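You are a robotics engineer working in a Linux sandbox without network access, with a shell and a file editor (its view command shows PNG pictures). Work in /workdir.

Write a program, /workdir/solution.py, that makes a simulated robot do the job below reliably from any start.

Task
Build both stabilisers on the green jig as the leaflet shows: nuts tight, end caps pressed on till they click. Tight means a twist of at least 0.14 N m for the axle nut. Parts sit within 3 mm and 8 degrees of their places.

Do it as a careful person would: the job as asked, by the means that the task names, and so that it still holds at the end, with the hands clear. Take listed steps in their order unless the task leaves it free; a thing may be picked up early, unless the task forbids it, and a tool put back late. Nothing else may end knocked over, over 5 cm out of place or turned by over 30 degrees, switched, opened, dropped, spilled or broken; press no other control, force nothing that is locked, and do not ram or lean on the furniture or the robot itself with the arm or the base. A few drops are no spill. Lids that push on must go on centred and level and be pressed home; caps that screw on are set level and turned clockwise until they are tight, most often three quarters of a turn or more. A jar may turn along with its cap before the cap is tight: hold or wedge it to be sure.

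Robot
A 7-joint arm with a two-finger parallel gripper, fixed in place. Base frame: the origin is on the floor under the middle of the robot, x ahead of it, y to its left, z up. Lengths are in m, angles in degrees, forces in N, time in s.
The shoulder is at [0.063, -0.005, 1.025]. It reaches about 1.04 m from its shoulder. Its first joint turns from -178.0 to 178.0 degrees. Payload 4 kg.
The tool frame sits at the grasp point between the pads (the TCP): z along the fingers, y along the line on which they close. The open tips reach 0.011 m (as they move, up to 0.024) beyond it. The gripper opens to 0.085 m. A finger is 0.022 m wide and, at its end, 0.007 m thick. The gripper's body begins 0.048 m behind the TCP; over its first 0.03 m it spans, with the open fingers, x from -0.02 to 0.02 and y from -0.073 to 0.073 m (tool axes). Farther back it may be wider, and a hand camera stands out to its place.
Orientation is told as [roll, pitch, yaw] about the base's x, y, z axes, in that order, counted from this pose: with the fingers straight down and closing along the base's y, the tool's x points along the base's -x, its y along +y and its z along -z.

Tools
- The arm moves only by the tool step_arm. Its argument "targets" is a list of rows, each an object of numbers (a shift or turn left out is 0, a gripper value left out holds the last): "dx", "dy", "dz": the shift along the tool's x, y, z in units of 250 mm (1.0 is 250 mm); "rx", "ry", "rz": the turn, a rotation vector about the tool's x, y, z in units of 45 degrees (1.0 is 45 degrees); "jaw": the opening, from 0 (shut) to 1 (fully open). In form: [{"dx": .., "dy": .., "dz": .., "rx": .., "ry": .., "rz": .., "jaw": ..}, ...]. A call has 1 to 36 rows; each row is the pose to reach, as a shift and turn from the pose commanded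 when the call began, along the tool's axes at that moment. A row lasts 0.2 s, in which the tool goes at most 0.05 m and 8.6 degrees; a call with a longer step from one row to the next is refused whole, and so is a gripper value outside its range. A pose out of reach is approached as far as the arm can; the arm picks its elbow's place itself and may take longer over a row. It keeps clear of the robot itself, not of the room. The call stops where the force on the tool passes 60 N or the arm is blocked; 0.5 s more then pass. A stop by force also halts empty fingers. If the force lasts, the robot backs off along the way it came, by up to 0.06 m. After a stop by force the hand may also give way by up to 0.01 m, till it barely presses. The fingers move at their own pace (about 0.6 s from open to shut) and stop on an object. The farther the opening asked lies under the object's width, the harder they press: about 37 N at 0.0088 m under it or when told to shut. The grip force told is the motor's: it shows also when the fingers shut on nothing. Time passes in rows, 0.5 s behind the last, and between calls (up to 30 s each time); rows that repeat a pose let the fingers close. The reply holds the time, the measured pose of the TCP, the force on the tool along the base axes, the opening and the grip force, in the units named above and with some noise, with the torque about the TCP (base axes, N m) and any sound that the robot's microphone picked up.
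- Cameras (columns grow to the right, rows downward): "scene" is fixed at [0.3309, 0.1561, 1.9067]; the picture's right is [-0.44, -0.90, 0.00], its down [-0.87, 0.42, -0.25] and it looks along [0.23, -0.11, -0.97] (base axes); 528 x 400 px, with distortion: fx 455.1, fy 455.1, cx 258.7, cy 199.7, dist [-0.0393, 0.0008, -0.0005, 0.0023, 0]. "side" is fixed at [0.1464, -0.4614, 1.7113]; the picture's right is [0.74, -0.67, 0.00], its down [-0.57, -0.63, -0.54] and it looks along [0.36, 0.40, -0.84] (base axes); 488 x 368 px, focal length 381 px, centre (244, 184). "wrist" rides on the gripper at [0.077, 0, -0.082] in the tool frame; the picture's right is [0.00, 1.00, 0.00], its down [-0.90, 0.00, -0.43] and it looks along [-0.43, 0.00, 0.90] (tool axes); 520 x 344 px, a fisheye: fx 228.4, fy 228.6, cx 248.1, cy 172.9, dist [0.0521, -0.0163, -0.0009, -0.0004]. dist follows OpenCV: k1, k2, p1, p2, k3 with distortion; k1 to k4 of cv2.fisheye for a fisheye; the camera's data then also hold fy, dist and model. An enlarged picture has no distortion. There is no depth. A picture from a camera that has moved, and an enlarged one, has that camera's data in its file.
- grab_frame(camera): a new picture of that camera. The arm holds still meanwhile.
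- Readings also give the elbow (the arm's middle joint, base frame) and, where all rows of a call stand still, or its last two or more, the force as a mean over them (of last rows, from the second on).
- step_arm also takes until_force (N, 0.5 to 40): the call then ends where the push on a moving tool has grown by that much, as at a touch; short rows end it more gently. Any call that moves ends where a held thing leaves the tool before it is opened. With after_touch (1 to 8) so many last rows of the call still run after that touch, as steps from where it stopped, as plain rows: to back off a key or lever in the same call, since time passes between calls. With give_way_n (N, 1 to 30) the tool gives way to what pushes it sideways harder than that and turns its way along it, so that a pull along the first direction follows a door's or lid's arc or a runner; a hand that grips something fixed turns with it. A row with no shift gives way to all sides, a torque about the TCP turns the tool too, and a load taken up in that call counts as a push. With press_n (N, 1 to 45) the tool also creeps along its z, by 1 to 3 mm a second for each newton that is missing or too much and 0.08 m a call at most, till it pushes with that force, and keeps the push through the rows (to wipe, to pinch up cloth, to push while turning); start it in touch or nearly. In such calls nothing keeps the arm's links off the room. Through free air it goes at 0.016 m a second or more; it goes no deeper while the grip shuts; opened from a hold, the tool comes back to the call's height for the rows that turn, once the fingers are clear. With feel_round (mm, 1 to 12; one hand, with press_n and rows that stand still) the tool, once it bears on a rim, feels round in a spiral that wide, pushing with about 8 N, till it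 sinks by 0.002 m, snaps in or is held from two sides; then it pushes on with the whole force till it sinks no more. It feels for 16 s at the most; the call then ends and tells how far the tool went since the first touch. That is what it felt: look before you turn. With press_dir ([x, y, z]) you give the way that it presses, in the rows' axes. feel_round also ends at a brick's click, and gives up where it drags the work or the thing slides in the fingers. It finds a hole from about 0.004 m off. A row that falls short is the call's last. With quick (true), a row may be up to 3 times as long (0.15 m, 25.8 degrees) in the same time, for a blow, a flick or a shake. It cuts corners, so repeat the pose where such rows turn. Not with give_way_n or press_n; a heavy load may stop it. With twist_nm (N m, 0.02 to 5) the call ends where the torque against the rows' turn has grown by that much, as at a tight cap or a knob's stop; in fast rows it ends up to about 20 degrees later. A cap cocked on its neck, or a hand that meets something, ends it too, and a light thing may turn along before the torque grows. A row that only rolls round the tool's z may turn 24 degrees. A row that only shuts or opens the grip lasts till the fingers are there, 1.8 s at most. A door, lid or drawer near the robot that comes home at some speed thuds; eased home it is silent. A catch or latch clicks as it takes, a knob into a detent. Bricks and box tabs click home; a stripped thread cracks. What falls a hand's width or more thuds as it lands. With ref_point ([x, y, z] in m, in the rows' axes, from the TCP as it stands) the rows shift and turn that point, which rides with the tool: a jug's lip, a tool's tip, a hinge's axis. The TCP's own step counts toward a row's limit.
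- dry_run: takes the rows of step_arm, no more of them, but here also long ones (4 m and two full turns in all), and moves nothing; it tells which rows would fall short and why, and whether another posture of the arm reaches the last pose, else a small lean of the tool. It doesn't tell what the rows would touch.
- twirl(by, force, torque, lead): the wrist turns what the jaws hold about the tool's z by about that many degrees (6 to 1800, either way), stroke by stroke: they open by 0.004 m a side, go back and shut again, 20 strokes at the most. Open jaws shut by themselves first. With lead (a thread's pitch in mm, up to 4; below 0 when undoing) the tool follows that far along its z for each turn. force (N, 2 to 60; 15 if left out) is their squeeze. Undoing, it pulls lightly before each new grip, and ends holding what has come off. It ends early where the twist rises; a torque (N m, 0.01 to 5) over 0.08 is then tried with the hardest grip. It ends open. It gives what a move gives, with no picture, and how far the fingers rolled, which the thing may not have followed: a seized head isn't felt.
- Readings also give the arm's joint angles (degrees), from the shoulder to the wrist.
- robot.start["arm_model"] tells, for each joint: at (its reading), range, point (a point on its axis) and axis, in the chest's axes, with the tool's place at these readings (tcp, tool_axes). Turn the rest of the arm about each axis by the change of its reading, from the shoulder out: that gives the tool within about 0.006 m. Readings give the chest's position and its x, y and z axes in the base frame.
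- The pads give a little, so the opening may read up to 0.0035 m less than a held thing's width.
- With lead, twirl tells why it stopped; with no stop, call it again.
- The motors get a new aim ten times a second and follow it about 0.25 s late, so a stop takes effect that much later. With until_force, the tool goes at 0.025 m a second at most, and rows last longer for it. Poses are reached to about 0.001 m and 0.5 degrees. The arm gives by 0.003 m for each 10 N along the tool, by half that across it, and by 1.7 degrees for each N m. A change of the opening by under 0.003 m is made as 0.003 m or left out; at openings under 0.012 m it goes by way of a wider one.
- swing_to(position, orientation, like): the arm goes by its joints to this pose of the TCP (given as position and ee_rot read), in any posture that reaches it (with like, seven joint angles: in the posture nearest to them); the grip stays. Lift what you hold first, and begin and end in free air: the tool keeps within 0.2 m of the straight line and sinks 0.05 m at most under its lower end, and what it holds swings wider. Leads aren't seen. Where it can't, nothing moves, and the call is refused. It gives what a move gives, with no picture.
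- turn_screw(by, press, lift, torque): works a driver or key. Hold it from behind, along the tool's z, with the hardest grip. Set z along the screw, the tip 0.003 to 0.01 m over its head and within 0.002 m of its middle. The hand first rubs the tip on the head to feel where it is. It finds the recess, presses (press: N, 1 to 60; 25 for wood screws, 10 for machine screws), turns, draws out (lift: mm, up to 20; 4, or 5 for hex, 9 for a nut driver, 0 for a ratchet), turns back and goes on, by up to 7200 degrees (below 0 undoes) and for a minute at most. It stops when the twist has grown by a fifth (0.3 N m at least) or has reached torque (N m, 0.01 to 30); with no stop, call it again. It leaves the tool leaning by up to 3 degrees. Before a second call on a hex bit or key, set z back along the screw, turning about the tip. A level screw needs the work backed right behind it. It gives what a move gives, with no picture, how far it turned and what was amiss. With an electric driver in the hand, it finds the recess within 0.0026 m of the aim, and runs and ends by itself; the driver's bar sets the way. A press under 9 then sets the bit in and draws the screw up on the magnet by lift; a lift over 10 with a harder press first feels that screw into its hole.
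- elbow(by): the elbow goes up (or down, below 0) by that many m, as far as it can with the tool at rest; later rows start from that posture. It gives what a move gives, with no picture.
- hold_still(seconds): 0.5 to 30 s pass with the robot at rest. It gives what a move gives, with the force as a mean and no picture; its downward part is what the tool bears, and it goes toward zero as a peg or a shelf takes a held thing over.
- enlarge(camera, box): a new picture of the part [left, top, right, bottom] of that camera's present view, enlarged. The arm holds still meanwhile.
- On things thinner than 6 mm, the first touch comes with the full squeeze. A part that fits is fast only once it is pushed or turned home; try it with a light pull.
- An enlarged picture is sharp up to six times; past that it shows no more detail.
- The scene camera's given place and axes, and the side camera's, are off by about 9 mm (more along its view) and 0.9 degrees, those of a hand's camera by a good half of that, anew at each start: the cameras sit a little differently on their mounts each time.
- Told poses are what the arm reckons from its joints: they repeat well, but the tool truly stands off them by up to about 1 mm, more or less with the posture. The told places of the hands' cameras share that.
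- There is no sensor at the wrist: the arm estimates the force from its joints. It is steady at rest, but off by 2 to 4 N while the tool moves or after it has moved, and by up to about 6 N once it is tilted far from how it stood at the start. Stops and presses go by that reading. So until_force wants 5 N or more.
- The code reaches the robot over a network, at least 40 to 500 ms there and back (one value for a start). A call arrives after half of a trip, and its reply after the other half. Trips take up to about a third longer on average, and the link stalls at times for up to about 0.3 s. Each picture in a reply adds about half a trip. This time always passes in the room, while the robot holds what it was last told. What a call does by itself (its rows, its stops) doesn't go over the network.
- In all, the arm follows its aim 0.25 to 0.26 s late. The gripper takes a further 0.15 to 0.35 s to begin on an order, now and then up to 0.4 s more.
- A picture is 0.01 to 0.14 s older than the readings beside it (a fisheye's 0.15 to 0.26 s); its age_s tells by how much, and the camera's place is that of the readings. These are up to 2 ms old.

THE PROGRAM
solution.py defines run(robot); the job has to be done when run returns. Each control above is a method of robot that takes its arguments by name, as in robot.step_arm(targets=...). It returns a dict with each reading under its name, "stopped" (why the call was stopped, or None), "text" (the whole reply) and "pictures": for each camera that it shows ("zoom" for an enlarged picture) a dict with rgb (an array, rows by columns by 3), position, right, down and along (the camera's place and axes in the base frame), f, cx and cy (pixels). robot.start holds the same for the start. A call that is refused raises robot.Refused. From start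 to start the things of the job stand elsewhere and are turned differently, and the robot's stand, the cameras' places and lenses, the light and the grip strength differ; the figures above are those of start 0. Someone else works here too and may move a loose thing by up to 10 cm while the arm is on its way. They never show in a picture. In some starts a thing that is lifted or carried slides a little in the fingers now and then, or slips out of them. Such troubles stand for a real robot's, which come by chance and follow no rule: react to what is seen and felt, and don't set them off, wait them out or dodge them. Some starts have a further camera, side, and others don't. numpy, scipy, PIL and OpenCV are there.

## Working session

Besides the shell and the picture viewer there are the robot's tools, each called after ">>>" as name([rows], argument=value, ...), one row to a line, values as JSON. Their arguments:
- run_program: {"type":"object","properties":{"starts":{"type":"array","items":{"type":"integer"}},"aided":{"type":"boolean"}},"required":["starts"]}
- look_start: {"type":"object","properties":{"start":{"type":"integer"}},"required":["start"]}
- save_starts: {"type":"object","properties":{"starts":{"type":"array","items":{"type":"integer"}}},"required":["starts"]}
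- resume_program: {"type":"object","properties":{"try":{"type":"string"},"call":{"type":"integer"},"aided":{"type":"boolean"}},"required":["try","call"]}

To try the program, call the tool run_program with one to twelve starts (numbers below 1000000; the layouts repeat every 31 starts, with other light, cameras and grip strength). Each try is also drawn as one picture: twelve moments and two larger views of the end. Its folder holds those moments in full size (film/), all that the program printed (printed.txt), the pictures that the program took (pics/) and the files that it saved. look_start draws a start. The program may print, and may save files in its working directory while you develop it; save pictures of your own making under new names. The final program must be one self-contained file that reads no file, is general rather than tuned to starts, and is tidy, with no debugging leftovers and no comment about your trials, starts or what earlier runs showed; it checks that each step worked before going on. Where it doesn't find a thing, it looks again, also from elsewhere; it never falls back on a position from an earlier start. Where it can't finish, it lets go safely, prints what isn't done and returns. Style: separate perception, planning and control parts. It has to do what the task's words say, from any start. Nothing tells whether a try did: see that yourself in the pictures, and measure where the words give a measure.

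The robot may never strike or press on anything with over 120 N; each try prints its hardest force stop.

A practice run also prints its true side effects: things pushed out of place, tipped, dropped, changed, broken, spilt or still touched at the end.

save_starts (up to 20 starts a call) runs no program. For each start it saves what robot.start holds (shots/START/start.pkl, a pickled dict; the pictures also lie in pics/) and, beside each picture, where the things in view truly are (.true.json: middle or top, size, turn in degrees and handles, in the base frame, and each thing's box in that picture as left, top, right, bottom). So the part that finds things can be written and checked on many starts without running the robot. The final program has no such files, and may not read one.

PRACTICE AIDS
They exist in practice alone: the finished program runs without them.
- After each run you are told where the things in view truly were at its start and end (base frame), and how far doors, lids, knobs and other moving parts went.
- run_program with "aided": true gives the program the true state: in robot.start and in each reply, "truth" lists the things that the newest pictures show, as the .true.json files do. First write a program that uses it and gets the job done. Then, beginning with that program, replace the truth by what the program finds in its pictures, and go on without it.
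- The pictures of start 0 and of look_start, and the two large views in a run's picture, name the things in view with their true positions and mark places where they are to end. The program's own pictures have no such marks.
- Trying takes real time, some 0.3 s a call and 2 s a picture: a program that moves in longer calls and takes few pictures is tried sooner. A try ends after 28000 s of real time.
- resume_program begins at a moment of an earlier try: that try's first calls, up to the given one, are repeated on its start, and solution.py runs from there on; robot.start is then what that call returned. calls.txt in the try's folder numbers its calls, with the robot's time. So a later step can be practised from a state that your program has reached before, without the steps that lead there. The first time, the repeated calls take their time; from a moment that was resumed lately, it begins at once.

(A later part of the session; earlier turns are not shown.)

```bash
cd /workdir && cat src/44_find.py
```

```text
SURE, DOUBTFUL = 0.6, 0.36  # scores of a fit above which it is trusted and below which it is not used
score_of = operator.attrgetter("score")


def disc(size):
    return cv2.getStructuringElement(cv2.MORPH_ELLIPSE, (int(size) | 1,) * 2)


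def find_jig(view):
    """The jig's pose, first from the size of a green patch and then from its edges, or None."""
    mask = view.masks["green"].astype(np.uint8)
    mask = cv2.morphologyEx(mask, cv2.MORPH_OPEN, np.ones((3, 3), np.uint8))
    best, found = 0.4, None
    for contour in cv2.findContours(mask, cv2.RETR_EXTERNAL, cv2.CHAIN_APPROX_NONE)[0]:
        size = int(np.sqrt(cv2.contourArea(contour)) / 4)
        if size < 12:
            continue
        patch = cv2.morphologyEx(cv2.fillPoly(np.zeros_like(mask), [contour], 1), cv2.MORPH_OPEN, disc(size))
        if not patch.any():
            continue
        flat = view.on_plane(np.argwhere(patch)[:, ::-1], view.eye - UP) - view.eye
        centre, sides, angle = cv2.minAreaRect(flat[:, :2].astype(np.float32))
        depth = np.sqrt(np.prod((JIG.high - JIG.low)[:2]) / np.prod(sides))
        yaw = angle + 90 * (sides[1] > sides[0])
        guesses = [shift(*(view.eye + depth * scale * np.r_[centre, -1])) @ turn("z", yaw + half + extra)
                   for scale in (0.97, 1, 1.03, 1.06, 1.09) for half in (0, 180) for extra in (-3, 0, 3)]
        pose = max((slide([view], JIG, guess, 30, 3) for guess in guesses), key=first)[1]
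        share, pose = refine([view], JIG, pose, (20, 20, 20, 0, 0, 5), reach=6)
        if share > best:
            best, found = share, pose
    return found


def find_board(views, jig, side):
    """The kit board on this side of the jig, as its shape and pose, or None."""
    shape, middle = board_shape(side), jig @ shift(side * 330, -110, BOARD_HEIGHT - PLATE_HEIGHT)
    views = [view for view in views if view.shows(view.project(placed(middle, shape.hull))).mean() > 0.05]
    guesses = [slide(views, shape, middle @ turn("z", yaw), 70, 2.5) for yaw in np.arange(-18, 18.1, 1.5)]
    fits = [refine(views, shape, pose, (9, 9, 0, 0, 0, 3), reach=3) for _, pose in sorted(guesses, key=first)[-4:]]
    share, pose = max(fits, key=first)
    return (shape, pose) if share > 0.15 else None


@functools.cache
def resting_poses(kind, upright):
    """The ways that a part may rest on the origin, either upright or not. Each comes once for
    every point along the part's spine; these points are given too."""
    def spread(tilts, yaws, spins=(0,)):
        return [turn("z", yaw) @ turn("y", tilt) @ turn("z", spin)
                for tilt, yaw, spin in itertools.product(tilts, yaws, spins)]

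    spine = [kind.shape.middle]
    if kind is BRACKET:
        spine = [(0, y, np.interp(y, (32, 93), (2, 62))) for y in range(-6, 140, 8)]
        rests = [(0, 0)] if upright else [(0, -10), (0, -19), (0, -28), (0, 10), (90, 0), (-90, 0), (180, -28)]
        turns = [turn("z", yaw) @ turn("y", roll) @ turn("x", pitch) for yaw in range(0, 360, 3) for roll, pitch in rests]
    elif kind is BOLT:
        spine = [(0, 0, z) for z in range(8, 88, 7)]
        turns = spread([0], [0]) if upright else spread([7, 14, 22, 30, 40, 50, 60, 72, 85, 95], range(0, 360, 4))
    elif kind is WHEEL:
        spine = [(0, 0, 30)]
        turns = (spread([0], [0]) + spread([10], range(0, 360, 60)) if upright else
                 spread([22, 38, 55, 72, 90, 108, 164], range(0, 360, 10)))
    elif upright:
        turns = spread([0, 180] if kind is CAP else [0], [0], range(0, kind.period or 1, 12))
    elif kind is CAP:
        turns = spread([90, 104], range(0, 360, 15)) + spread([30, 150], range(0, 360, 30))
    else:
        spins = range(0, kind.period or 1, 30)
        turns = spread([90], range(0, 180, 15)) + spread([25, 55], range(0, 360, 30), spins)
    poses = []
    for pose in turns:
        points = placed(pose, kind.shape.hull)
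        lowest = points[:, 2].min()
        poses.append(shift(*-points[points[:, 2] < lowest + 1, :2].mean(0), -lowest) @ pose)
    return np.repeat(poses, len(spine), axis=0), np.vstack([placed(pose, spine) for pose in poses])


class Search:
    """Looks for parts in one view: patches of their colour suggest them, and their edges decide."""

    def __init__(self, view, ground, bench):
        self.view, self.ground, self.bench = view, ground, bench
        self.middle = view.on_plane(np.array(view.rgb.shape[1::-1]) / 2, bench * UP)
        self.explained = np.zeros(view.rgb.shape[:2], np.uint8)
        self._patches = {}

    def explain(self, part):
        """No other part is sought where this one shows."""
        view, shape = self.view, part.kind.shape
        for solid in shape.solids:
            pixels = view.project(placed(part.pose, solid.edges(1e4 * UP, 3)[0]))
            cv2.fillConvexPoly(self.explained, cv2.convexHull(np.round(pixels).astype(np.int32)), 1)

    def patches(self, colour):
        """The mask of the patches too wide for a part, and the thickest pixels of the others."""
        if colour not in self._patches:
            mask, cell = self.view.masks[colour], 1.5
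            scale = self.view.pixel_size(self.middle) / cell
            small = cv2.resize(mask.astype(np.uint8), None, fx=scale, fy=scale, interpolation=cv2.INTER_AREA)
            wide = cv2.morphologyEx(cv2.morphologyEx(small, cv2.MORPH_CLOSE, disc(3)), cv2.MORPH_OPEN, disc(44 / cell))
            filled = cv2.morphologyEx(small & ~wide, cv2.MORPH_CLOSE, disc(13 / cell))
            heat = cv2.GaussianBlur(filled.astype(np.float32), (0, 0), 5 / cell, borderType=cv2.BORDER_CONSTANT)
            peaks = (heat >= cv2.dilate(heat, disc(15 / cell))) & (heat > 0.3)
            seeds = (cv2.connectedComponentsWithStats(peaks.astype(np.uint8))[3][1:] + 0.5) / scale - 0.5
            self._patches[colour] = cv2.resize(wide, mask.shape[::-1]) > 0, seeds[self.view.shows(seeds)]
        return self._patches[colour]

    def is_open(self, seed):
        return not self.explained[int(seed[1]), int(seed[0])]

    def seeds(self, kind):
        seeds = []
        for colour in STEEL if kind.colours[0] in STEEL else kind.colours[:1]:
            seeds += [seed for seed in self.patches(colour)[1] if self.is_open(seed) and
                      all(norm(seed - other) * self.view.pixel_size(self.middle) > 3 for other in seeds)]
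        return seeds

    def likeness(self, kind, pose):
        """How well the part's silhouette and the patch of its colours cover each other."""
        view = self.view
        inside = view.silhouette(kind.shape, pose)
        around = cv2.dilate(inside, view.brush(7, pose[:3, 3])) > inside
        coloured = np.any([view.masks[colour] for colour in kind.colours], axis=0)
        spill = (around & coloured & ~self.patches(kind.colours[0])[0] & (self.explained == 0)).sum()
        share = (inside & coloured).sum() / (inside.sum() + 0.5 * spill + 1)
        return share ** 0.6 if kind is BUSH else share  # much of a bush mirrors the wood

    def guesses(self, kind, seed, upright):
        """For each way of resting, the poses at the seed that cover the most of the part's colours."""
        view, shape = self.view, kind.shape
        poses, marks = resting_poses(kind, upright)
        feet = np.array([view.on_plane(seed, marks + (self.bench + level) * UP) - marks
                         for level in (PLATE_HEIGHT, BOARD_HEIGHT, 0)])
        misfits = [np.abs(self.ground.heights(foot, 2 if kind is WASHER else -5) - foot[:, 2]) // 2 for foot in feet]
        poses = poses.copy()
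        poses[:, :3, 3] += feet[np.argmin(misfits, axis=0), np.arange(len(poses))]
        chosen = np.linspace(0, len(shape.points) - 1, 150).astype(int)
        turns = poses[:, :3, :3].transpose(0, 2, 1)
        pixels = view.project(shape.points[chosen] @ turns + poses[:, None, :3, 3]).astype(np.float32)
        facing = np.maximum(-(turns @ unit(view.rays(seed))) @ shape.normals[chosen].T, 0)
        coloured = np.any([view.masks[colour] for colour in kind.colours], axis=0)
        worth = np.where(self.patches(kind.colours[0])[0], 0, 2 * coloured - 1).astype(np.float32)
        cover = (facing * cv2.remap(worth, pixels[..., 0], pixels[..., 1], cv2.INTER_NEAREST)).sum(1)
        poses = poses[np.argsort(-cover)]
        rests = np.unique(poses[:, 2, :3].round(2), axis=0, return_inverse=True)[1].ravel()
        return np.vstack([poses[rests == rest][:10] for rest in np.unique(rests)])

    def fitted(self, kind, guess, upright):
        view, shape = self.view, kind.shape
        tilt = 8 * (kind is WHEEL or not upright)
        share, pose = refine([view], shape, guess, (3, 3, shape.radius / 25, tilt, tilt, 8), reach=1 + shape.radius / 25)
        shown = view.shows(view.project(placed(pose, shape.points))).mean()
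        return Part(kind, pose, share * np.sqrt(self.likeness(kind, pose) * shown))

    def candidates(self, kind, upright):
        """(part, seed) pairs for the open patches that may be such a part."""
        grain = 0.6 + kind.shape.radius / 90
        for seed in self.seeds(kind):
            matches = [slide([self.view], kind.shape, guess, 7, grain) for guess in self.guesses(kind, seed, upright)]
            for match, pose in sorted(matches, key=first)[-1 if upright else -3:]:
                if match > 0.2:
                    yield self.fitted(kind, pose, upright), seed


def find_parts(views, scene, wanted=None):
    """The parts that the views show besides the known ones; wanted tells how many of each kind at most."""
    ground = scene.ground()
    searches = [Search(view, ground, scene.bench) for view in views]
    for search, part in itertools.product(searches, scene.loose + scene.fitted):
        search.explain(part)
    wanted, found, pool = Counter(wanted or scene.missing()), [], []
    large, small = [WHEEL, BRACKET], [BOLT, BUSH, WASHER, SPACER, NUT, CAP]
    for kinds, upright, least in [(large, True, 0.45), (small, True, 0.45), (large + small, False, 0.3)]:
        pool += [(part, search, seed) for kind in kinds if wanted[kind] for search in searches
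                 for part, seed in search.candidates(kind, upright)]
        for part, search, seed in sorted(pool, key=lambda entry: -entry[0].score):
            if (part.score > least and wanted[part.kind] and search.is_open(seed)
                    and not any(map(part.coincides_with, scene.loose + scene.fitted + found))):
                found.append(part)
                wanted[part.kind] -= 1
                for other in searches:
                    other.explain(part)
    return found


def pinpoint(views, part):
    """The part fitted afresh to views from several sides, scored by the view that agrees least."""
    kind, shape = part.kind, part.kind.shape
    grain = 0.5 + shape.radius / 80

    def matched(pose, heights):
        return max((slide(views, shape, raised(pose, z), 7 + 0.4 * abs(z), grain) for z in heights), key=first)

    def turned(pose, axis, angles):
        pivot = shift(*placed(pose, shape.middle)) @ turn("z", heading(pose[:3, 2]))
        return [pivot @ turn(axis, angle) @ inverse(pivot) @ pose for angle in angles]

    def polished(pose, slack):
        pose = refine(views, shape, turned_to_head(views, pose) if kind is BOLT else pose, slack, reach=1.5 * grain)[1]
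        # The arm's reckoning differs a little between the views, so each may shift the part by itself.
        return Part(kind, pose, min(refine([view], shape, pose, (0.3, 0.3, 0, 0, 0, 0))[0] for view in views))

    def fitted(pose):
        pose = refine(views, shape, pose, (3, 3, 3, 8, 8, 8), reach=3 * grain)[1]
        if np.radians(tilt_of(pose)) * shape.radius < 1.1:
            return polished(levelled(pose), (2, 2, 2, 0, 0, 4))
        return polished(pose, (2, 2, 2, 4, 4, 4))

    def best(guesses):
        return max(map(fitted, guesses), key=score_of)

    def leading(matches):
        return [pose for _, pose in sorted(matches, key=first)[-6:]]

    flips = [part.pose] + [kind.flipped(part.pose)] * (kind in (CAP, BRACKET))
    guesses = [matched(pose, range(-24, 43, 3))[1] for pose in flips]
    if tilt_of(part.pose) > 3:
        angles = np.arange(-7, 8) * min(150 / shape.radius, 6)
        headed = leading(matched(pose, [0]) for pose in turned(guesses[0], "z", angles))[-1]
        guesses += leading(matched(pose, range(-12, 13, 3)) for pose in turned(headed, "y", angles))
    fits = [best(guesses)]
    if fits[0].score < SURE:
        fits.append(polished(part.pose, (2, 2, 0, 0, 0, 4)))
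        if kind.is_small:
            rests = [shift(*(part.middle - middle)) @ pose
                     for upright in (True, False) for pose, middle in zip(*resting_poses(kind, upright))]
            fits.append(best([fits[0].pose] + leading(matched(pose, range(-6, 7, 3)) for pose in rests)))
    return max(fits, key=score_of)


def find_held(view, kind, expected):
    """The part in the fingers, where it may have slid or swivelled from its expected pose.
    One view tells a swivel poorly, so a fit counts for less the more of it it needs."""
    shape, axes = kind.shape, view.tool[:3, :3]
    pads = frame(axes, placed(expected, (0, *np.mean(kind.grip, axis=0))))
    step, grain, reach = min(150 / shape.radius, 8), 0.5 + shape.radius / 80, min(shape.radius, 45)
    sideways = unit(np.cross(axes[:, 1], UP))
    plane = np.array([sideways * 7 / reach, np.cross(axes[:, 1], sideways)])

    def matched(swivel):
        pose = pads @ turn("y", swivel) @ inverse(pads) @ expected
        spins = (0, 15, 30, -15) if kind is NUT else (0,)
        return max((slide([view], shape, pose @ turn("z", spin), reach, grain, plane) for spin in spins), key=first)

    def fitted(pose):
        share, pose = refine([view], shape, pose, (2, 0.5, 2, 0.5, 2, 0.5), axes, 2 * grain)
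        return Part(kind, pose, share)

    def merit(fit):
        swivel, travel = angle_between(fit.pose[:3, 2], expected[:3, 2]), fit.middle - placed(expected, shape.middle)
        return fit.score - min(swivel / 70 + norm(travel) / 90, 0.17)

    swivelled = sorted(map(matched, np.arange(-(40 // step), 40 // step + 1) * step), key=first)[-4:]
    return max(map(fitted, [expected, matched(0)[1]] + [pose for _, pose in swivelled]), key=merit)


def find_on_bolt(view, kind, seat, top):
    """The part as it best fits the view anywhere from its seat up to this far above it."""
    spins = range(0, 60, 10) if kind is NUT else (0,)
    grain = 0.4 + kind.shape.radius / 100
    pose = max((slide([view], kind.shape, raised(seat, z) @ turn("z", spin), 1, grain)
                for z in np.arange(-1, top, 1.5 * grain) for spin in spins), key=first)[1]
    return Part(kind, *refine([view], kind.shape, pose, (0.3, 0.3, 2, 2, 2, 4))[::-1])


def coverage(views, colours, points, size):
    """For each point, the greatest share that these colours have of a square round it in any view."""
    shares = np.zeros(len(points))
    for view in views:
        side = len(view.brush(size, view.on_plane(view.centre, points[0])))
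        mask = np.any([view.masks[colour] for colour in colours], axis=0)
        share, pixels = cv2.blur(mask.astype(np.float32), (side, side)), view.project(points)
        shown = view.shows(pixels, side / 3)
        shares[shown] = np.maximum(shares[shown], share[tuple(pixels[shown].astype(int).T[::-1])])
    return shares


def chart(views, jig):
    """Places on the bench with nothing but wood round them, and places taken up by strange things."""
    def grid(step, height):
        return placed(jig, list(itertools.product(range(-640, 641, step), range(-220, 161, step), [height])))

    spots, clutter = grid(20, -PLATE_HEIGHT), grid(8, 0)
    return (spots[coverage(views, ("wood",), spots, 90) > 0.85],
            clutter[coverage(views, ("wood", "green", "steel", "black"), clutter, 40) < 0.5])
```

```bash
cd /workdir && cat src/50_plan.py
```

```text
# ======================================================================================
# Planning
# ======================================================================================

class Reach:
    """Which poses of the tool the arm takes with ease, elbow up."""
    UPPER_ARM, FOREARM, HAND = 420.0, 314.0, 310.0
    # Farther to the left, a low elbow nears the mast on the robot's stand, and a high one the mast's head.
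    MAST_BEARINGS = (90.0, 62.0)

    def __init__(self, start):
        joints = np.array(start["arm_model"]["point"])
        self.shoulder = 1000 * (np.array(start["chest position"]) + (*joints[0][:2], joints[1][2]))

    def bearing(self, point):
        return heading(point[:2] - self.shoulder[:2])

    def coordinates(self, pose):
        """The wrist's bearing, distance and height from the shoulder, then the tool's tilt
        (two values) and its roll, which is nought with the camera on the far side."""
        wrist = placed(pose, (0, 0, -self.HAND)) - self.shoulder
        axes = (turn("z", -heading(wrist)) @ pose)[:3, :3]
        tilt = swing(-UP, axes[:, 2])
        return np.r_[heading(wrist), norm(wrist[:2]), wrist[2],
                     Rotation.from_matrix(tilt).as_rotvec(degrees=True)[:2], heading(tilt.T @ axes[:, 0])]

    def pose_at(self, coordinates):
        bearing, distance, height, tilt_x, tilt_y, roll = coordinates
        return (shift(*self.shoulder) @ turn("z", bearing) @ small_motion([distance, 0, height, tilt_x, tilt_y, 0])
                @ turn("z", roll + 180) @ POINTING_DOWN @ shift(z=self.HAND))

    def strain(self, pose):
        """Nought in the middle of the joints' ranges, a few near their ends, infinite beyond."""
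        wrist = placed(pose, (0, 0, -self.HAND)) - self.shoulder
        span = norm(wrist)
        if not 295 < span < 724:
            return np.inf
        elevation, excess = np.arcsin(wrist[2] / span), self.UPPER_ARM ** 2 - self.FOREARM ** 2
        upper_slope = np.degrees(elevation + np.arccos((span ** 2 + excess) / (2 * self.UPPER_ARM * span)))
        fore_slope = np.degrees(elevation - np.arccos((span ** 2 - excess) / (2 * self.FOREARM * span)))
        x, y, z = (turn("y", fore_slope) @ turn("z", -heading(wrist)) @ pose)[:3, :3].T
        hinge = np.array([0, -z[2], z[1]])
        twist, bend, roll = heading(hinge[1:]), np.degrees(np.arccos(z[0])), heading((-hinge @ y, hinge @ x))
        shares = np.array([twist / 100, (bend - 62) / 50, roll / 150, max(upper_slope - 60, 0) / 22,
                           max(span - 660, 0) / 64])
        if np.abs(shares).max() >= 1:
            return np.inf
        trespass = max(heading(wrist) - np.interp(upper_slope, (45, 70), self.MAST_BEARINGS), 0)
        return 3 * (shares ** 4).sum() + shares[2] ** 2 + (trespass / 4) ** 2


class Terrain:
    """A height map of the bench and all that stands on it, in 1 mm cells round the jig."""
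    CORNER, SIZE = np.array([-850, -550]), np.array([1700, 1000])

    def __init__(self, jig, points):
        self._to_cells = shift(*-self.CORNER, jig[2, 3]) @ inverse(jig)
        heights = np.full(self.SIZE, jig[2, 3] - PLATE_HEIGHT, np.float32)
        np.maximum.at(heights, self._cells(points), points[:, 2].astype(np.float32))
        self._maps = {0: cv2.morphologyEx(heights, cv2.MORPH_CLOSE, np.ones((3, 3), np.uint8))}

    def _cells(self, points):
        return tuple(np.clip(np.round(placed(self._to_cells, points)[:, :2]).astype(int), 0, self.SIZE - 1).T)

    def heights(self, points, margin):
        """The greatest height within margin of each point; the least, if margin is negative."""
        if margin not in self._maps:
            spread = cv2.dilate if margin > 0 else cv2.erode
            self._maps[margin] = spread(self._maps[0], np.ones((2 * abs(margin) + 1,) * 2, np.uint8))
        return self._maps[margin][self._cells(points)]

    def gap(self, points, margin):
        """How far the points could sink before one comes within margin beside something."""
        return (points[:, 2] - self.heights(points, margin)).min()


@dataclass
class Grasp:
    kind: Kind
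    tool: np.ndarray  # the tool's pose
    part: np.ndarray  # the part's pose in the tool's frame
    width: float  # the part's width between the pads
    opening: float  # the jaws' opening on the way in
    least: float  # the narrowest opening at which they can still be holding the part

    @property
    def closing(self):
        """The opening to ask of the jaws. A hard squeeze would shoot a slipping cap out over its dome."""
        return self.least - 1.5 if self.kind is CAP else 0.0

    @property
    def lean(self):
        """The lean that the hand has when the part stands upright."""
        return heading(-self.part[[2, 0], 2])

    @property
    def is_across(self):
        """Whether the jaws close across the part's axis."""
        return abs(self.part[1, 2]) < 0.2

    def allows_fitting(self, tolerance=2.0):
        least, most = self.kind.leans
        return self.is_across and least - tolerance < self.lean < most + tolerance


def leaning(yaw, lean):
    """The tool pointing down with its camera towards yaw; a positive lean lowers the camera."""
    return turn("z", yaw + 180) @ POINTING_DOWN @ turn("y", -lean)


def cheapest(options, surcharge, limit=np.inf):
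    """Of (cost, option) pairs, the best once surcharge(option) = (cost, result) is added."""
    best = None
    for cost, option in sorted(options, key=first):
        if cost >= limit:
            break
        extra, result = surcharge(option)
        if cost + extra < limit:
            limit, best = cost + extra, result
    return limit, best


class Planner:
    """Chooses viewpoints, grasps, places and routes."""
    LIFT = 110.0  # the rise that has to be within reach above every grasp
    HEADROOM = 105.0  # long routes stay this far above the bench, for things that are not known
    CLUTTER_HEIGHT = 40.0
    LEANS = (-62.0, 37.0)  # how far the hand can lean close to the bench

    def __init__(self, reach, scene):
        self.reach, self.scene = reach, scene
        self.bumps = []  # poses that the tool could not get to, because it touched something

    def viewpoint(self, mount, point, distance, roll=0.0, lean=-20.0):
        """A tool pose from which the camera sees the point, as near to roll and lean as can be."""
        options = []
        for extra_roll, extra_lean in itertools.product(range(-90, 91, 15), range(-45, 31, 5)):
            axes = leaning(self.reach.bearing(point) + roll + extra_roll, lean + extra_lean)
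            pose = shift(*(point - placed(axes @ mount @ turn("x", 8), (0, 0, distance)))) @ axes
            options.append((abs(extra_roll) / 5 + abs(extra_lean) / 2, pose))
        terrain = self.scene.terrain()

        def check(tool):
            free = self.hand_gap(terrain, tool, FULL_OPENING, FULL_OPENING, margin=8) > 10
            return self.reach.strain(tool) if free else np.inf, tool

        return cheapest(options, check)[1]

    def route(self, start, last_joint, goal, opening, load):
        """Poses on the way from start to goal, as low as the hand and its load can safely go."""
        a, b = self.reach.coordinates(start), self.reach.coordinates(goal)
        a[5] = last_joint + wrapped(a[5] - last_joint)
        count = int(max(norm(goal[:3, 3] - start[:3, 3]) / 15, np.abs(b - a)[3:].max() / 5)) + 2
        poses = [self.reach.pose_at(coordinates) for coordinates in np.linspace(a, b, count)]
        if self.scene.jig is None:
            return poses
        terrain = self.scene.terrain()
        width = int(round(opening / 5) * 5)
        body = np.vstack([finger_shape(width, width).hull[::3], hand_shape(width).hull, load])
        floor = self.scene.bench + self.HEADROOM * min(norm((goal - start)[:2, 3]) / 100, 1)
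        heights = []
        for pose in poses:
            points = placed(pose, body)
            gap = min(terrain.gap(points, 18) - 25, points[:, 2].min() - floor)
            heights.append(pose[2, 3] - min(gap, 0))
        heights = np.minimum(np.maximum.accumulate(heights), np.maximum.accumulate(heights[::-1])[::-1])
        return [raised(pose, height - pose[2, 3]) for pose, height in zip(poses, heights)] + [goal]

    @staticmethod
    def hand_gap(terrain, tool, width, opening, margin=1):
        """How far the hand could sink from this pose without touching anything."""
        width, opening = int(round(width)), int(round(opening))
        return min(terrain.gap(placed(tool, finger_shape(width, opening).hull), margin),
                   terrain.gap(placed(tool, hand_shape(opening).hull), margin + 5) - 4)

    def _crowding(self, terrain, tool, width, opening):
        """Infinite where the hand would touch something, else a charge for near things."""
        for margin, charge in ((1, np.inf), (3, 6.0), (8, 2.0)):
            if self.hand_gap(terrain, tool, width, opening, margin) < 0.6:
                return charge
        return 0.0

    @staticmethod
    def _pad_places(kind, lean):
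        """Where the middle of the part's grip line may lie on the pads, from the middle of their
        ends. Each place is charged for how poorly the pads would cover that line, and for how far
        they would stand out below the part."""
        half = np.subtract(*kind.grip) / 2
        line = placed(inverse(leaning(90, lean)), along((0, *-half), (0, *half), 0.5))
        deepest = max(np.abs(line[:, 2]).max(), 5)
        places = []
        for across, bite in itertools.product((0, -3, 3, -6, 6, -8, 8, -14, 14), np.arange(deepest, -3, -1)):
            cover = np.clip((bite - line[:, 2]) / 3, 0, 1) * np.clip(10 - np.abs(line[:, 0] + across), 0, 1)
            lowest = placed(leaning(90, lean), [(-across - 11, 0, bite), (-across + 11, 0, bite)])[:, 2].min()
            below = max(-lowest - np.mean(kind.grip, axis=0)[1], 0) * (not kind.leans[0] <= lean <= kind.leans[1])
            if cover.mean() > 0.15 and (kind is not WHEEL or lowest > half[1] - 0.5):
                places.append((20 * (1 - cover.mean()) + abs(across) / 2 + below, (across, bite)))
        return places

    def _effort(self, tool, greatest_skew=14):
        """A charge for how awkward it is to grasp with the finger tips at this pose."""
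        tilt, skew = angle_between(tool[:3, 2], -UP), abs(90 - angle_between(tool[:3, 1], UP))
        if tilt > 66 or skew > greatest_skew:
            return np.inf
        return self._strain(tool @ shift(z=-15)) + tilt / 4 + skew / 2

    def _strain(self, tool):
        return max(self.reach.strain(tool), self.reach.strain(raised(tool, self.LIFT)))

    def _surplus(self, lean):
        """How much more this lean is than the hand can undo when it sets the part down."""
        return lean - np.clip(lean, *self.LEANS)

    def _stagings(self, kind, lean):
        """How often a part held with this lean has to be set down before it can be fitted."""
        if kind.leans[0] <= lean <= kind.leans[1]:
            return 0
        return 1 + np.searchsorted([kind.steadiness, 105], abs(self._surplus(lean)))

    def _side_grips(self, kind, pose):
        """The ways to take the part across its axis: (cost, (part, attitude, widths, pad places))."""
        upright = tilt_of(pose) < 30
        widths = kind.width, 2 * kind.shape.high[1] if kind is NUT and not upright else kind.width
        for lean in range(-45, kind.leans[1] + 1, 5) if kind is WHEEL else range(-180, 180, 5):
            detour = 60 * self._stagings(kind, lean) + min(abs(self._surplus(lean)), 20) + abs(lean) / 4
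            places = self._pad_places(kind, lean)
            if kind is BRACKET:  # the hand has to come about square to its length
                yaws = [90 * side for side in (1, -1) if -45 <= wrapped(side * lean, 180) <= -10]
            elif kind is NUT and upright:
                yaws = range(30, 360, 60)
            else:
                yaws = heading(pose[2, :2]) + np.arange(0, 360, 15 if upright else 10)
            for yaw in yaws:
                attitude = pose @ shift(0, *np.mean(kind.grip, axis=0)) @ leaning(yaw, lean)
                yield detour + self._effort(attitude), (pose, attitude, widths, places)

    def _rough_grips(self, part):
        """The ways to take a lying part by its ends or askew, which only serves to get it out of a corner."""
        kind, axis = part.kind, heading(part.pose[:3, 2])
        points = placed(part.pose, kind.shape.hull)
        places = [(abs(across) + 3 * (5 - bite), (across, bite))
                  for across in (0, -4, 4) for bite in np.arange(5, 2 - kind.width / 2, -1)]
        yaws = [yaw for yaw in range(0, 360, 10) if abs(wrapped(yaw, 90)) <= 20]
        for yaw, lean, skew in itertools.product(yaws, range(-50, 31, 5), range(-12, 13, 3)):
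            attitude = shift(*part.middle) @ leaning(axis + yaw, lean) @ turn("x", skew)
            widths = min(kind.width, kind.height), np.ptp(points @ attitude[:3, 1])
            cost = 2 * abs(wrapped(yaw, 90)) + self._effort(attitude)
            deep = [(charge, place) for charge, place in places if place[1] >= 2 or yaw % 180 == 90]
            yield cost, (part.pose, attitude, widths, deep)

    def _face_grips(self, part):
        """The ways to take a flat part that stands on edge by its faces."""
        slab, radius = part.kind.slab, part.kind.shape.high[0]
        normal = part.pose[:3, :3] @ slab.normal
        places = [(abs(across) / 2 + 12 - bite, (across, bite - radius)) for across in (0, -12, 12) for bite in range(6, 13)]
        for side, lean in itertools.product((1, -1), range(-30, 31, 5)):
            level = leaning(heading(side * normal) + 90, 0)
            axes = swing(level[:3, 1], side * normal) @ level[:3, :3]
            attitude = frame(axes, placed(part.pose, slab.middle)) @ turn("y", lean)
            yield self._effort(attitude, 45), (part.pose, attitude, (slab.thickness,) * 2, places)

    def grasp(self, part):
        """The best grasp of a loose part, or None."""
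        kind, scene = part.kind, self.scene
        terrain = scene.terrain(part)
        clutter = Terrain(scene.jig, scene.clutter + (self.CLUTTER_HEIGHT - PLATE_HEIGHT) * UP)

        def risk(tool, opening):
            points = placed(tool, finger_shape(int(opening), int(opening)).hull[::3])
            nearness = sum(max(1 - norm((tool - bump) * (30, 30, 30, 1)) / 12, 0) for bump in self.bumps)
            return 40 * np.sqrt(np.mean(points[:, 2] < clutter.heights(points, 8))) + 30 * nearness

        def settle(grip):
            pose, attitude, (least, width), places = grip

            def check(choice):
                (across, bite), spare = choice
                tool = attitude @ shift(-across, 0, bite - tip_reach(width))
                grasp = Grasp(kind, tool, inverse(tool) @ pose, width, width + spare, least - 3)
                charge = self._crowding(terrain, tool, width, grasp.opening)
                return charge + risk(tool, grasp.opening) if charge < np.inf else charge, grasp

            if self.hand_gap(terrain, attitude @ shift(z=-tip_reach(width)), width, width + 8) < -40:
                return np.inf, None
            return cheapest([(cost + (16 - spare) / 2, (place, spare)) for cost, place in places for spare in (16, 8)],
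                            check)

        grips = list(self._side_grips(kind, part.pose))
        if kind.reversible:
            grips += self._side_grips(kind, kind.flipped(part.pose))
        grasp = cheapest(grips, settle)[1]
        if grasp is None and kind.is_small and abs(tilt_of(part.pose) - 90) < 10:
            grasp = cheapest(self._rough_grips(part), settle)[1]
        if grasp is None and kind.slab:
            grasp = cheapest(self._face_grips(part), settle)[1]
        return grasp

    def delivery(self, grasp, seat):
        """The tool's best pose with the part on its seat, or None."""
        terrain = self.scene.terrain()

        def check(tool):
            shortfall = -self.hand_gap(terrain, tool, grasp.width + 5, grasp.width + 12)
            return self._strain(tool) + max(shortfall, 0), tool

        yaws = range(0, 360, grasp.kind.period or 10)
        return cheapest([(0, seat @ turn("z", yaw) @ inverse(grasp.part)) for yaw in yaws], check)[1]

    def _free_spots(self, terrain, room):
        """Some level places with this much room round them, the nearest to the jig first."""
        around = room * np.array(list(itertools.product((-1, 0, 1), (-1, 0, 1), (0,))))
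        spots = [(*spot[:2], top) for spot, top in zip(self.scene.spots, terrain.heights(self.scene.spots, room))
                 if top - terrain.heights(spot + around, 0).min() < 1]
        return sorted(spots, key=lambda spot: norm(placed(inverse(self.scene.jig), spot)))[::len(spots) // 40 + 1]

    def _is_handy(self, part):
        """Whether the part can be taken for fitting or, if it lies on its side, for standing it up."""
        grasp = self.grasp(part)
        if grasp is None or tilt_of(part.pose) < 60:
            return grasp and grasp.allows_fitting()
        return part.kind.slab or grasp.is_across and self._stagings(part.kind, round(grasp.lean)) <= 1

    def _set_down_as(self, grasp, attitude):
        """Like set_down, for the tool in this attitude turned about the vertical."""
        kind, terrain, middle = grasp.kind, self.scene.terrain(), grasp.kind.shape.middle
        points = placed(attitude @ grasp.part, kind.shape.hull)
        foot = np.r_[placed(attitude @ grasp.part, middle)[:2], points[:, 2].min()]
        spots = self._free_spots(terrain, int(norm((points - foot)[:, :2], axis=1).max()) + 12)
        tools = [shift(*spot) @ turn("z", yaw) @ shift(*-foot) @ attitude for spot in spots for yaw in range(0, 360, 20)]
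        options = [(self._strain(tool) + norm((tool - self.scene.jig)[:2, 3]) / 60, tool) for tool in tools]

        def check(tool):
            fall = max(1 - self.hand_gap(terrain, tool, grasp.width, grasp.width + 14, margin=4), 0)
            return fall if fall < 12 else np.inf, (tool, fall)

        for _ in range(25):
            tool, fall = cheapest(options, check)[1] or (None, 0)
            if tool is None:
                break
            pose = tool @ grasp.part
            part = Part(kind, kind.settled(pose, placed(pose, kind.shape.hull)[:, 2].min()))
            if self._is_handy(part):
                return raised(tool, fall), part
            options = [(cost, other) for cost, other in options
                       if angle_between(other[:3, 1], tool[:3, 1]) > 25 or norm((other - tool)[:3, 3]) > 80]
        return None

    def _attitudes(self, grasp):
        """The tool's attitudes for leaving a part upright, if the hand can lean that far, or else on its side."""
        steadiness, surplus = grasp.kind.steadiness, self._surplus(grasp.lean)
        if grasp.is_across and abs(surplus) <= steadiness:
            for tip in (surplus, np.clip(grasp.lean, -steadiness, steadiness)):
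                yield inverse(grasp.part) @ turn("y", tip)
        yield min((leaning(0, lean) for lean in np.arange(*self.LEANS, 3)),
                  key=lambda tool: abs(tilt_of(tool @ grasp.part) - 90) + 20 * tool[2, 2])

    @staticmethod
    def _slab_attitudes(grasp):
        """The tool's attitudes that tip a flat part so far that it falls into one of its rests."""
        for up in grasp.kind.slab.ups:
            whole = motion_values(frame(swing((grasp.tool @ grasp.part)[:3, :3] @ up, UP), 0))
            tools = [small_motion(unit(whole) * (norm(whole) - short)) @ grasp.tool for short in range(37)]
            yield from [tool for tool in tools if angle_between(tool[:3, 2], -UP) < 58][:1]

    def set_down(self, grasp):
        """The tool's pose for leaving the part on a free spot, as near to upright as can be, and
        the part as it will then lie; or None."""
        attitudes = self._slab_attitudes(grasp) if grasp.kind.slab else self._attitudes(grasp)
        return next(filter(None, (self._set_down_as(grasp, attitude) for attitude in attitudes)), None)
```

```bash
cd /workdir && cat src/60_arm.py src/65_cell.py
```

```text
# ======================================================================================
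# Control: the arm and its camera
# ======================================================================================

class Arm:
    """Moves the tool and keeps its latest readings."""

    def __init__(self, robot):
        self.robot = robot
        self.clicks = 0
        self._read(robot.start)
        self.aim = self.pose

    def _read(self, reply):
        self.pose = frame(Rotation.from_euler("xyz", reply["ee_rot"], degrees=True).as_matrix(),
                          1000 * np.array(reply["position"])) @ POINTING_DOWN
        self.opening = 1000 * reply["grip_width"]
        self.squeeze = reply["finger_force"]
        self.force = np.array(reply["wrist_force"])
        self.joints = np.array(reply["joint angles"])
        self.stopped = reply["stopped"] or ""
        self.clicks += any(line.startswith("heard") and "snap" in line for line in reply["text"].splitlines())
        self.settled = False

    def _send(self, poses, opening=None, touching=False, **options):
        """One row for each pose. Tells whether the arm went all the way. Rows count from the pose
        last commanded, which is not told: the aim stands for it and is corrected in free air."""
        for start in range(0, len(poses), 36):
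            rows = []
            for pose in poses[start:start + 36]:
                values = motion_values(inverse(self.aim) @ pose) / [250, 250, 250, 45, 45, 45]
                rows.append(dict(zip(("dx", "dy", "dz", "rx", "ry", "rz"), values.tolist())))
                if opening is not None:
                    rows[-1]["jaw"] = float(np.clip(opening / FULL_OPENING, 0, 1))
            self._read(self.robot.step_arm(targets=rows, **options))
            error = motion_values(inverse(pose) @ self.pose)
            trust = 1 if self.stopped else 0 if touching else 1 if norm(error) > 1.3 else 0.5
            self.aim = pose @ small_motion(trust * error)
            if self.stopped or norm(error) > 8:
                return False
        return True

    def _call(self, control, **arguments):
        """Use one of the robot's controls that chooses by itself where the tool ends."""
        self._read(control(**arguments))
        self.aim = self.pose

    def follow(self, path, step=40.0, turn_step=8.0, rest=0, **options):
        """Go through the poses of the path in rows no longer than step and turn_step."""
        path = [self.aim, *path]
        legs = [motion_values(inverse(a) @ b) for a, b in zip(path, path[1:])]
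        marks = np.cumsum([0] + [max(norm(leg[:3]) / step, norm(leg[3:]) / turn_step, 1e-6) for leg in legs])
        poses = []
        for mark in np.linspace(0, marks[-1], int(np.ceil(marks[-1])) + 1)[1:]:
            leg = min(np.searchsorted(marks, mark), len(legs)) - 1
            poses.append(path[leg] @ small_motion(legs[leg] * (mark - marks[leg]) / (marks[leg + 1] - marks[leg])))
        return self._send(poses + poses[-1:] * rest, **options)

    def move(self, goal, **options):
        return self.follow([goal], **options)

    def rise(self, height, **options):
        return self.move(raised(self.aim, height), **options)

    def ease(self, goal, **options):
        """Go to the goal slowly, and stop at a touch. The joints' friction can pass for one, so a
        stop well short of the goal counts only if it comes again."""
        for _ in range(2):
            if self.move(goal, until_force=8, **options):
                return True
            if not self.stopped or norm((goal - self.pose)[:3, 3]) < 4 or norm(self.force) > 7:
                break
        return False

    def set_jaws(self, opening):
        self._send([self.aim], opening, touching=True)

    def wiggle(self, pivot, radii, twist):
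        """Go twice round, spiralling from one radius to the other and twisting to and fro about the pivot."""
        start = self.aim
        self._send([shift(*pivot) @ shift(radius * np.cos(phase), radius * np.sin(phase))
                    @ turn("z", twist * np.sin(1.5 * phase)) @ shift(*-pivot) @ start
                    for phase, radius in np.linspace((0, radii[0]), (4 * np.pi, radii[1]), 24)] + [start] * 2,
                   touching=True)

    def dab(self, goal, lift):
        """Lift off, go over the goal and lower the tool onto it."""
        self.follow([raised(self.aim, lift), raised(goal, lift)], step=3)
        self.move(goal, step=1.1, rest=1, touching=True)

    def press(self, force):
        self._call(self.robot.step_arm, targets=[{"dz": 0.0}] * 12, press_n=force)

    def twirl(self, angle, torque):
        """Screw on what is between the jaws. Tells whether the twist rose to this torque."""
        self._call(self.robot.twirl, by=angle, lead=THREAD_LEAD, torque=torque)
        return "torque asked for" in self.stopped

    def raise_elbow(self):
        self._call(self.robot.elbow, by=0.3)

    def swing_to(self, pose, like):
        angles = Rotation.from_matrix((pose @ inverse(POINTING_DOWN))[:3, :3]).as_euler("xyz", degrees=True)
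        self._call(self.robot.swing_to, position=(pose[:3, 3] / 1000).tolist(), orientation=angles.tolist(),
                   like=[float(angle) for angle in like])

    def settle(self):
        if not self.settled:
            self._read(self.robot.hold_still(seconds=0.5))
            self.settled = True


class Camera:
    """The hand camera. Its given place is off by a correction that has to be measured."""

    def __init__(self, robot, arm):
        self.robot, self.arm = robot, arm
        self.lens = robot.start["pictures"]["wrist"]
        self.given_mount = inverse(arm.pose) @ self._given_pose(self.lens)
        self.correction = np.eye(4)
        self.gains = np.ones(3, np.float32)
        self.pictures = 0

    @staticmethod
    def _given_pose(picture):
        axes = np.array([picture["right"], picture["down"], picture["along"]]).T
        return frame(Rotation.from_matrix(axes).as_matrix(), 1000 * np.array(picture["position"]))

    @property
    def mount(self):
        return self.given_mount @ self.correction

    def _box(self, point, radius):
        """The part of the fisheye picture that holds a ball of this radius round the point."""
        local = placed(inverse(self.arm.pose @ self.mount), point)
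        half = max(radius * norm(local) / local[2] ** 2, 0.29)
        corners = local[:2] / local[2] + half * np.array([(-1, -1), (1, -1), (1, 1), (-1, 1)])
        angle = np.arctan(norm(corners, axis=1, keepdims=True))
        bent = angle * np.polyval([*self.lens["dist"][::-1], 1], angle ** 2)
        pixels = (self.lens["cx"], self.lens["cy"]) + self.lens["f"] * bent * unit(corners)
        pixels = np.sort(np.clip(pixels, 0, self.lens["rgb"].shape[1::-1]), axis=0)
        return [int(round(value)) for value in (*pixels[1], *pixels[2])]

    def look(self, point, radius):
        self.arm.settle()
        picture = self.robot.enlarge(camera="wrist", box=self._box(point, radius))["pictures"]["zoom"]
        given = self._given_pose(picture)
        self.pictures += 1
        if self.pictures <= 10:
            change = motion_values(inverse(self.arm.pose @ self.given_mount) @ given)
            self.given_mount = self.given_mount @ small_motion(change / self.pictures)
        tool, opening = given @ inverse(self.given_mount), int(round(self.arm.opening))
        return View(np.asarray(picture["rgb"]) * self.gains, given @ self.correction, picture["f"],
                    (picture["cx"] - 0.5, picture["cy"] - 0.5), tool, [(finger_shape(opening, opening), tool)])


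class Mishap(Exception):
    """Something went wrong that another try may mend."""


class GiveUp(Exception):
    """The job cannot be finished."""


class Cell:
    """The arm, its camera and what is known of the scene, with the ways to get about and look round."""
    # For each survey: how far it goes to each side, its rows in the jig's frame, and the hand's lean.
    SURVEYS = [(540, (-180, 10), -15), (450, (-200, -20, 160), -40), (600, (-170, 20), 10)]

    def __init__(self, robot):
        self.arm = Arm(robot)
        self.camera = Camera(robot, self.arm)
        self.scene = Scene()
        self.reach = Reach(robot.start)
        self.planner = Planner(self.reach, self.scene)
        self.held = None  # the grasp of the part in the fingers
        self.lost_at = None  # where a part was last known to be before it went missing

    def check_hold(self):
        if self.held and self.arm.opening < self.held.least:
            name, self.held, self.lost_at = self.held.kind.name, None, self.arm.pose[:3, 3]
            raise Mishap(f"the {name} slipped out of the fingers")

    def travel(self, goal):
        arm, held = self.arm, self.held
        if goal is None:
            raise Mishap("a pose is out of reach")
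        if abs(arm.joints[2]) > 50:
            arm.raise_elbow()
        load = placed(held.part, held.kind.shape.hull[::10]) if held else np.zeros((0, 3))
        for _ in range(3):
            path = self.planner.route(arm.aim, arm.joints[-1], goal, arm.opening if held else FULL_OPENING, load)
            arrived = arm.follow(path, step=30 if held else 45, opening=None if held else FULL_OPENING)
            self.check_hold()
            if arrived:
                return
            self.unwind()
        raise Mishap("the arm was held up on its way")

    def unwind(self):
        """Go up to a high place in the arm's plainest posture."""
        arm, reach = self.arm, self.reach
        arm.rise(max(reach.shoulder[2] - 30 - arm.aim[2, 3], 1))
        bearing = min(reach.bearing(arm.pose[:3, 3]), *reach.MAST_BEARINGS)
        arm.swing_to(reach.pose_at((bearing, 400, 310, 0, -25, 0)), like=(bearing, 14, 0, 94, 0, 47, 0))
        self.check_hold()

    def view_from(self, point, distance, roll=0.0, lean=-20.0):
        self.travel(self.planner.viewpoint(self.camera.mount, point, distance, roll, lean))

    def find_jig(self):
        self.unwind()
        for bearing in (5, 40, -30, 75, -65, 22, -12):
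            self.travel(self.reach.pose_at((bearing, 400, 330, 0, -32, 0)))
            ahead = placed(self.arm.pose @ self.camera.mount, (0, -20, 400))
            self.scene.jig = find_jig(self.camera.look(ahead, 500))
            if self.scene.jig is not None:
                return
        raise GiveUp("the jig was not found")

    def sight_sockets(self):
        sockets, sightings = [self.scene.jig @ shift(x, y) for x, y in SOCKETS], []
        for number, distance, roll, lean in [(0, 200, 80, 0), (0, 200, 0, -30), (0, 280, -80, -10),
                                             (1, 200, -80, 0), (1, 280, 0, 0), (1, 200, 80, -25)]:
            self.view_from(sockets[number][:3, 3], distance, roll, lean)
            for seen in (number,) if roll else (0, 1):
                view = self.camera.look(sockets[seen][:3, 3], 40)
                pose = slide([view], SOCKET, sockets[seen], 24, 1)[1]
                share, pose = refine([view], SOCKET, pose, (9, 9, 9, 1, 1, 5), reach=2)
                if share > 0.5:
                    sightings.append((view, seen, pose))
        return sightings

    def calibrate(self):
        """Measure the sockets, the camera's true place and its colour cast."""
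        scene, camera = self.scene, self.camera
        for _ in range(3):
            self.find_jig()
            sightings = self.sight_sockets()
            if len(sightings) < 5:
                continue
            correction, sockets, misfit = calibrate(sightings)
            if misfit > 0.5:
                continue
            camera.correction, camera.gains = camera.correction @ correction, camera.gains * white_balance(sightings)
            scene.jig = np.mean(sockets, axis=0) @ shift(y=-SOCKETS[0][1])
            scene.stations = [Station(name, socket, raised(socket, TIP_HEIGHT))
                              for name, socket in zip(STATION_NAMES, sockets)]
            if len(sightings) >= 7:
                return
        raise GiveUp("the jig's sockets could not be measured")

    def photograph(self, x, ys, lean=-15.0):
        """Pictures of the bench at these places in the jig's frame, from one viewpoint."""
        jig = self.scene.jig
        points = placed(jig, [(x, y, -PLATE_HEIGHT) for y in ys])
        middle = points.mean(0)
        self.view_from(middle, 400, wrapped(heading(jig[:3, 1]) - self.reach.bearing(middle)), lean)
        return [self.camera.look(point, 130) for point in points]

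    def take_stock(self, views):
        """Find afresh the loose parts that these views should show."""
        scene = self.scene

        def in_view(part):
            points = placed(part.pose, part.kind.shape.hull[::20])
            return np.any([view.shows(view.project(points)) for view in views], axis=0).mean() > 0.9

        scene.loose = [part for part in scene.loose if not in_view(part)]
        scene.loose += find_parts(views, scene)

    def survey(self, attempt=0):
        """Look over the whole bench; each further attempt does so from other viewpoints."""
        scene = self.scene
        start, ys, lean = self.SURVEYS[attempt]
        views = [view for x in np.linspace(start, -start, 7) for view in self.photograph(x, ys, lean)]
        if len(scene.boards) < 2:
            scene.boards = list(filter(None, (find_board(views, scene.jig, side) for side in (-1, 1))))
            scene.spots, scene.clutter = chart(views, scene.jig)
        self.take_stock(views)

    def choose(self, kind, station):
        """A loose part of this kind from the station's side of the jig; it is searched for if need be."""
        scene = self.scene
        if self.lost_at is not None:
            (x, y, _), self.lost_at = placed(inverse(scene.jig), self.lost_at), None
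            self.take_stock(self.photograph(x, (y - 50, y + 50)))
        for attempt in range(len(self.SURVEYS)):
            if scene.missing()[kind]:
                self.survey(attempt)
        parts = [part for part in scene.loose if part.kind is kind]
        if not parts:
            raise GiveUp(f"no loose {kind.name} was found")
        kit = placed(scene.jig, placed(inverse(scene.jig), station.socket[:3, 3]) * (4, 1, 1))
        return min(parts, key=lambda part: norm(part.middle - kit))
```

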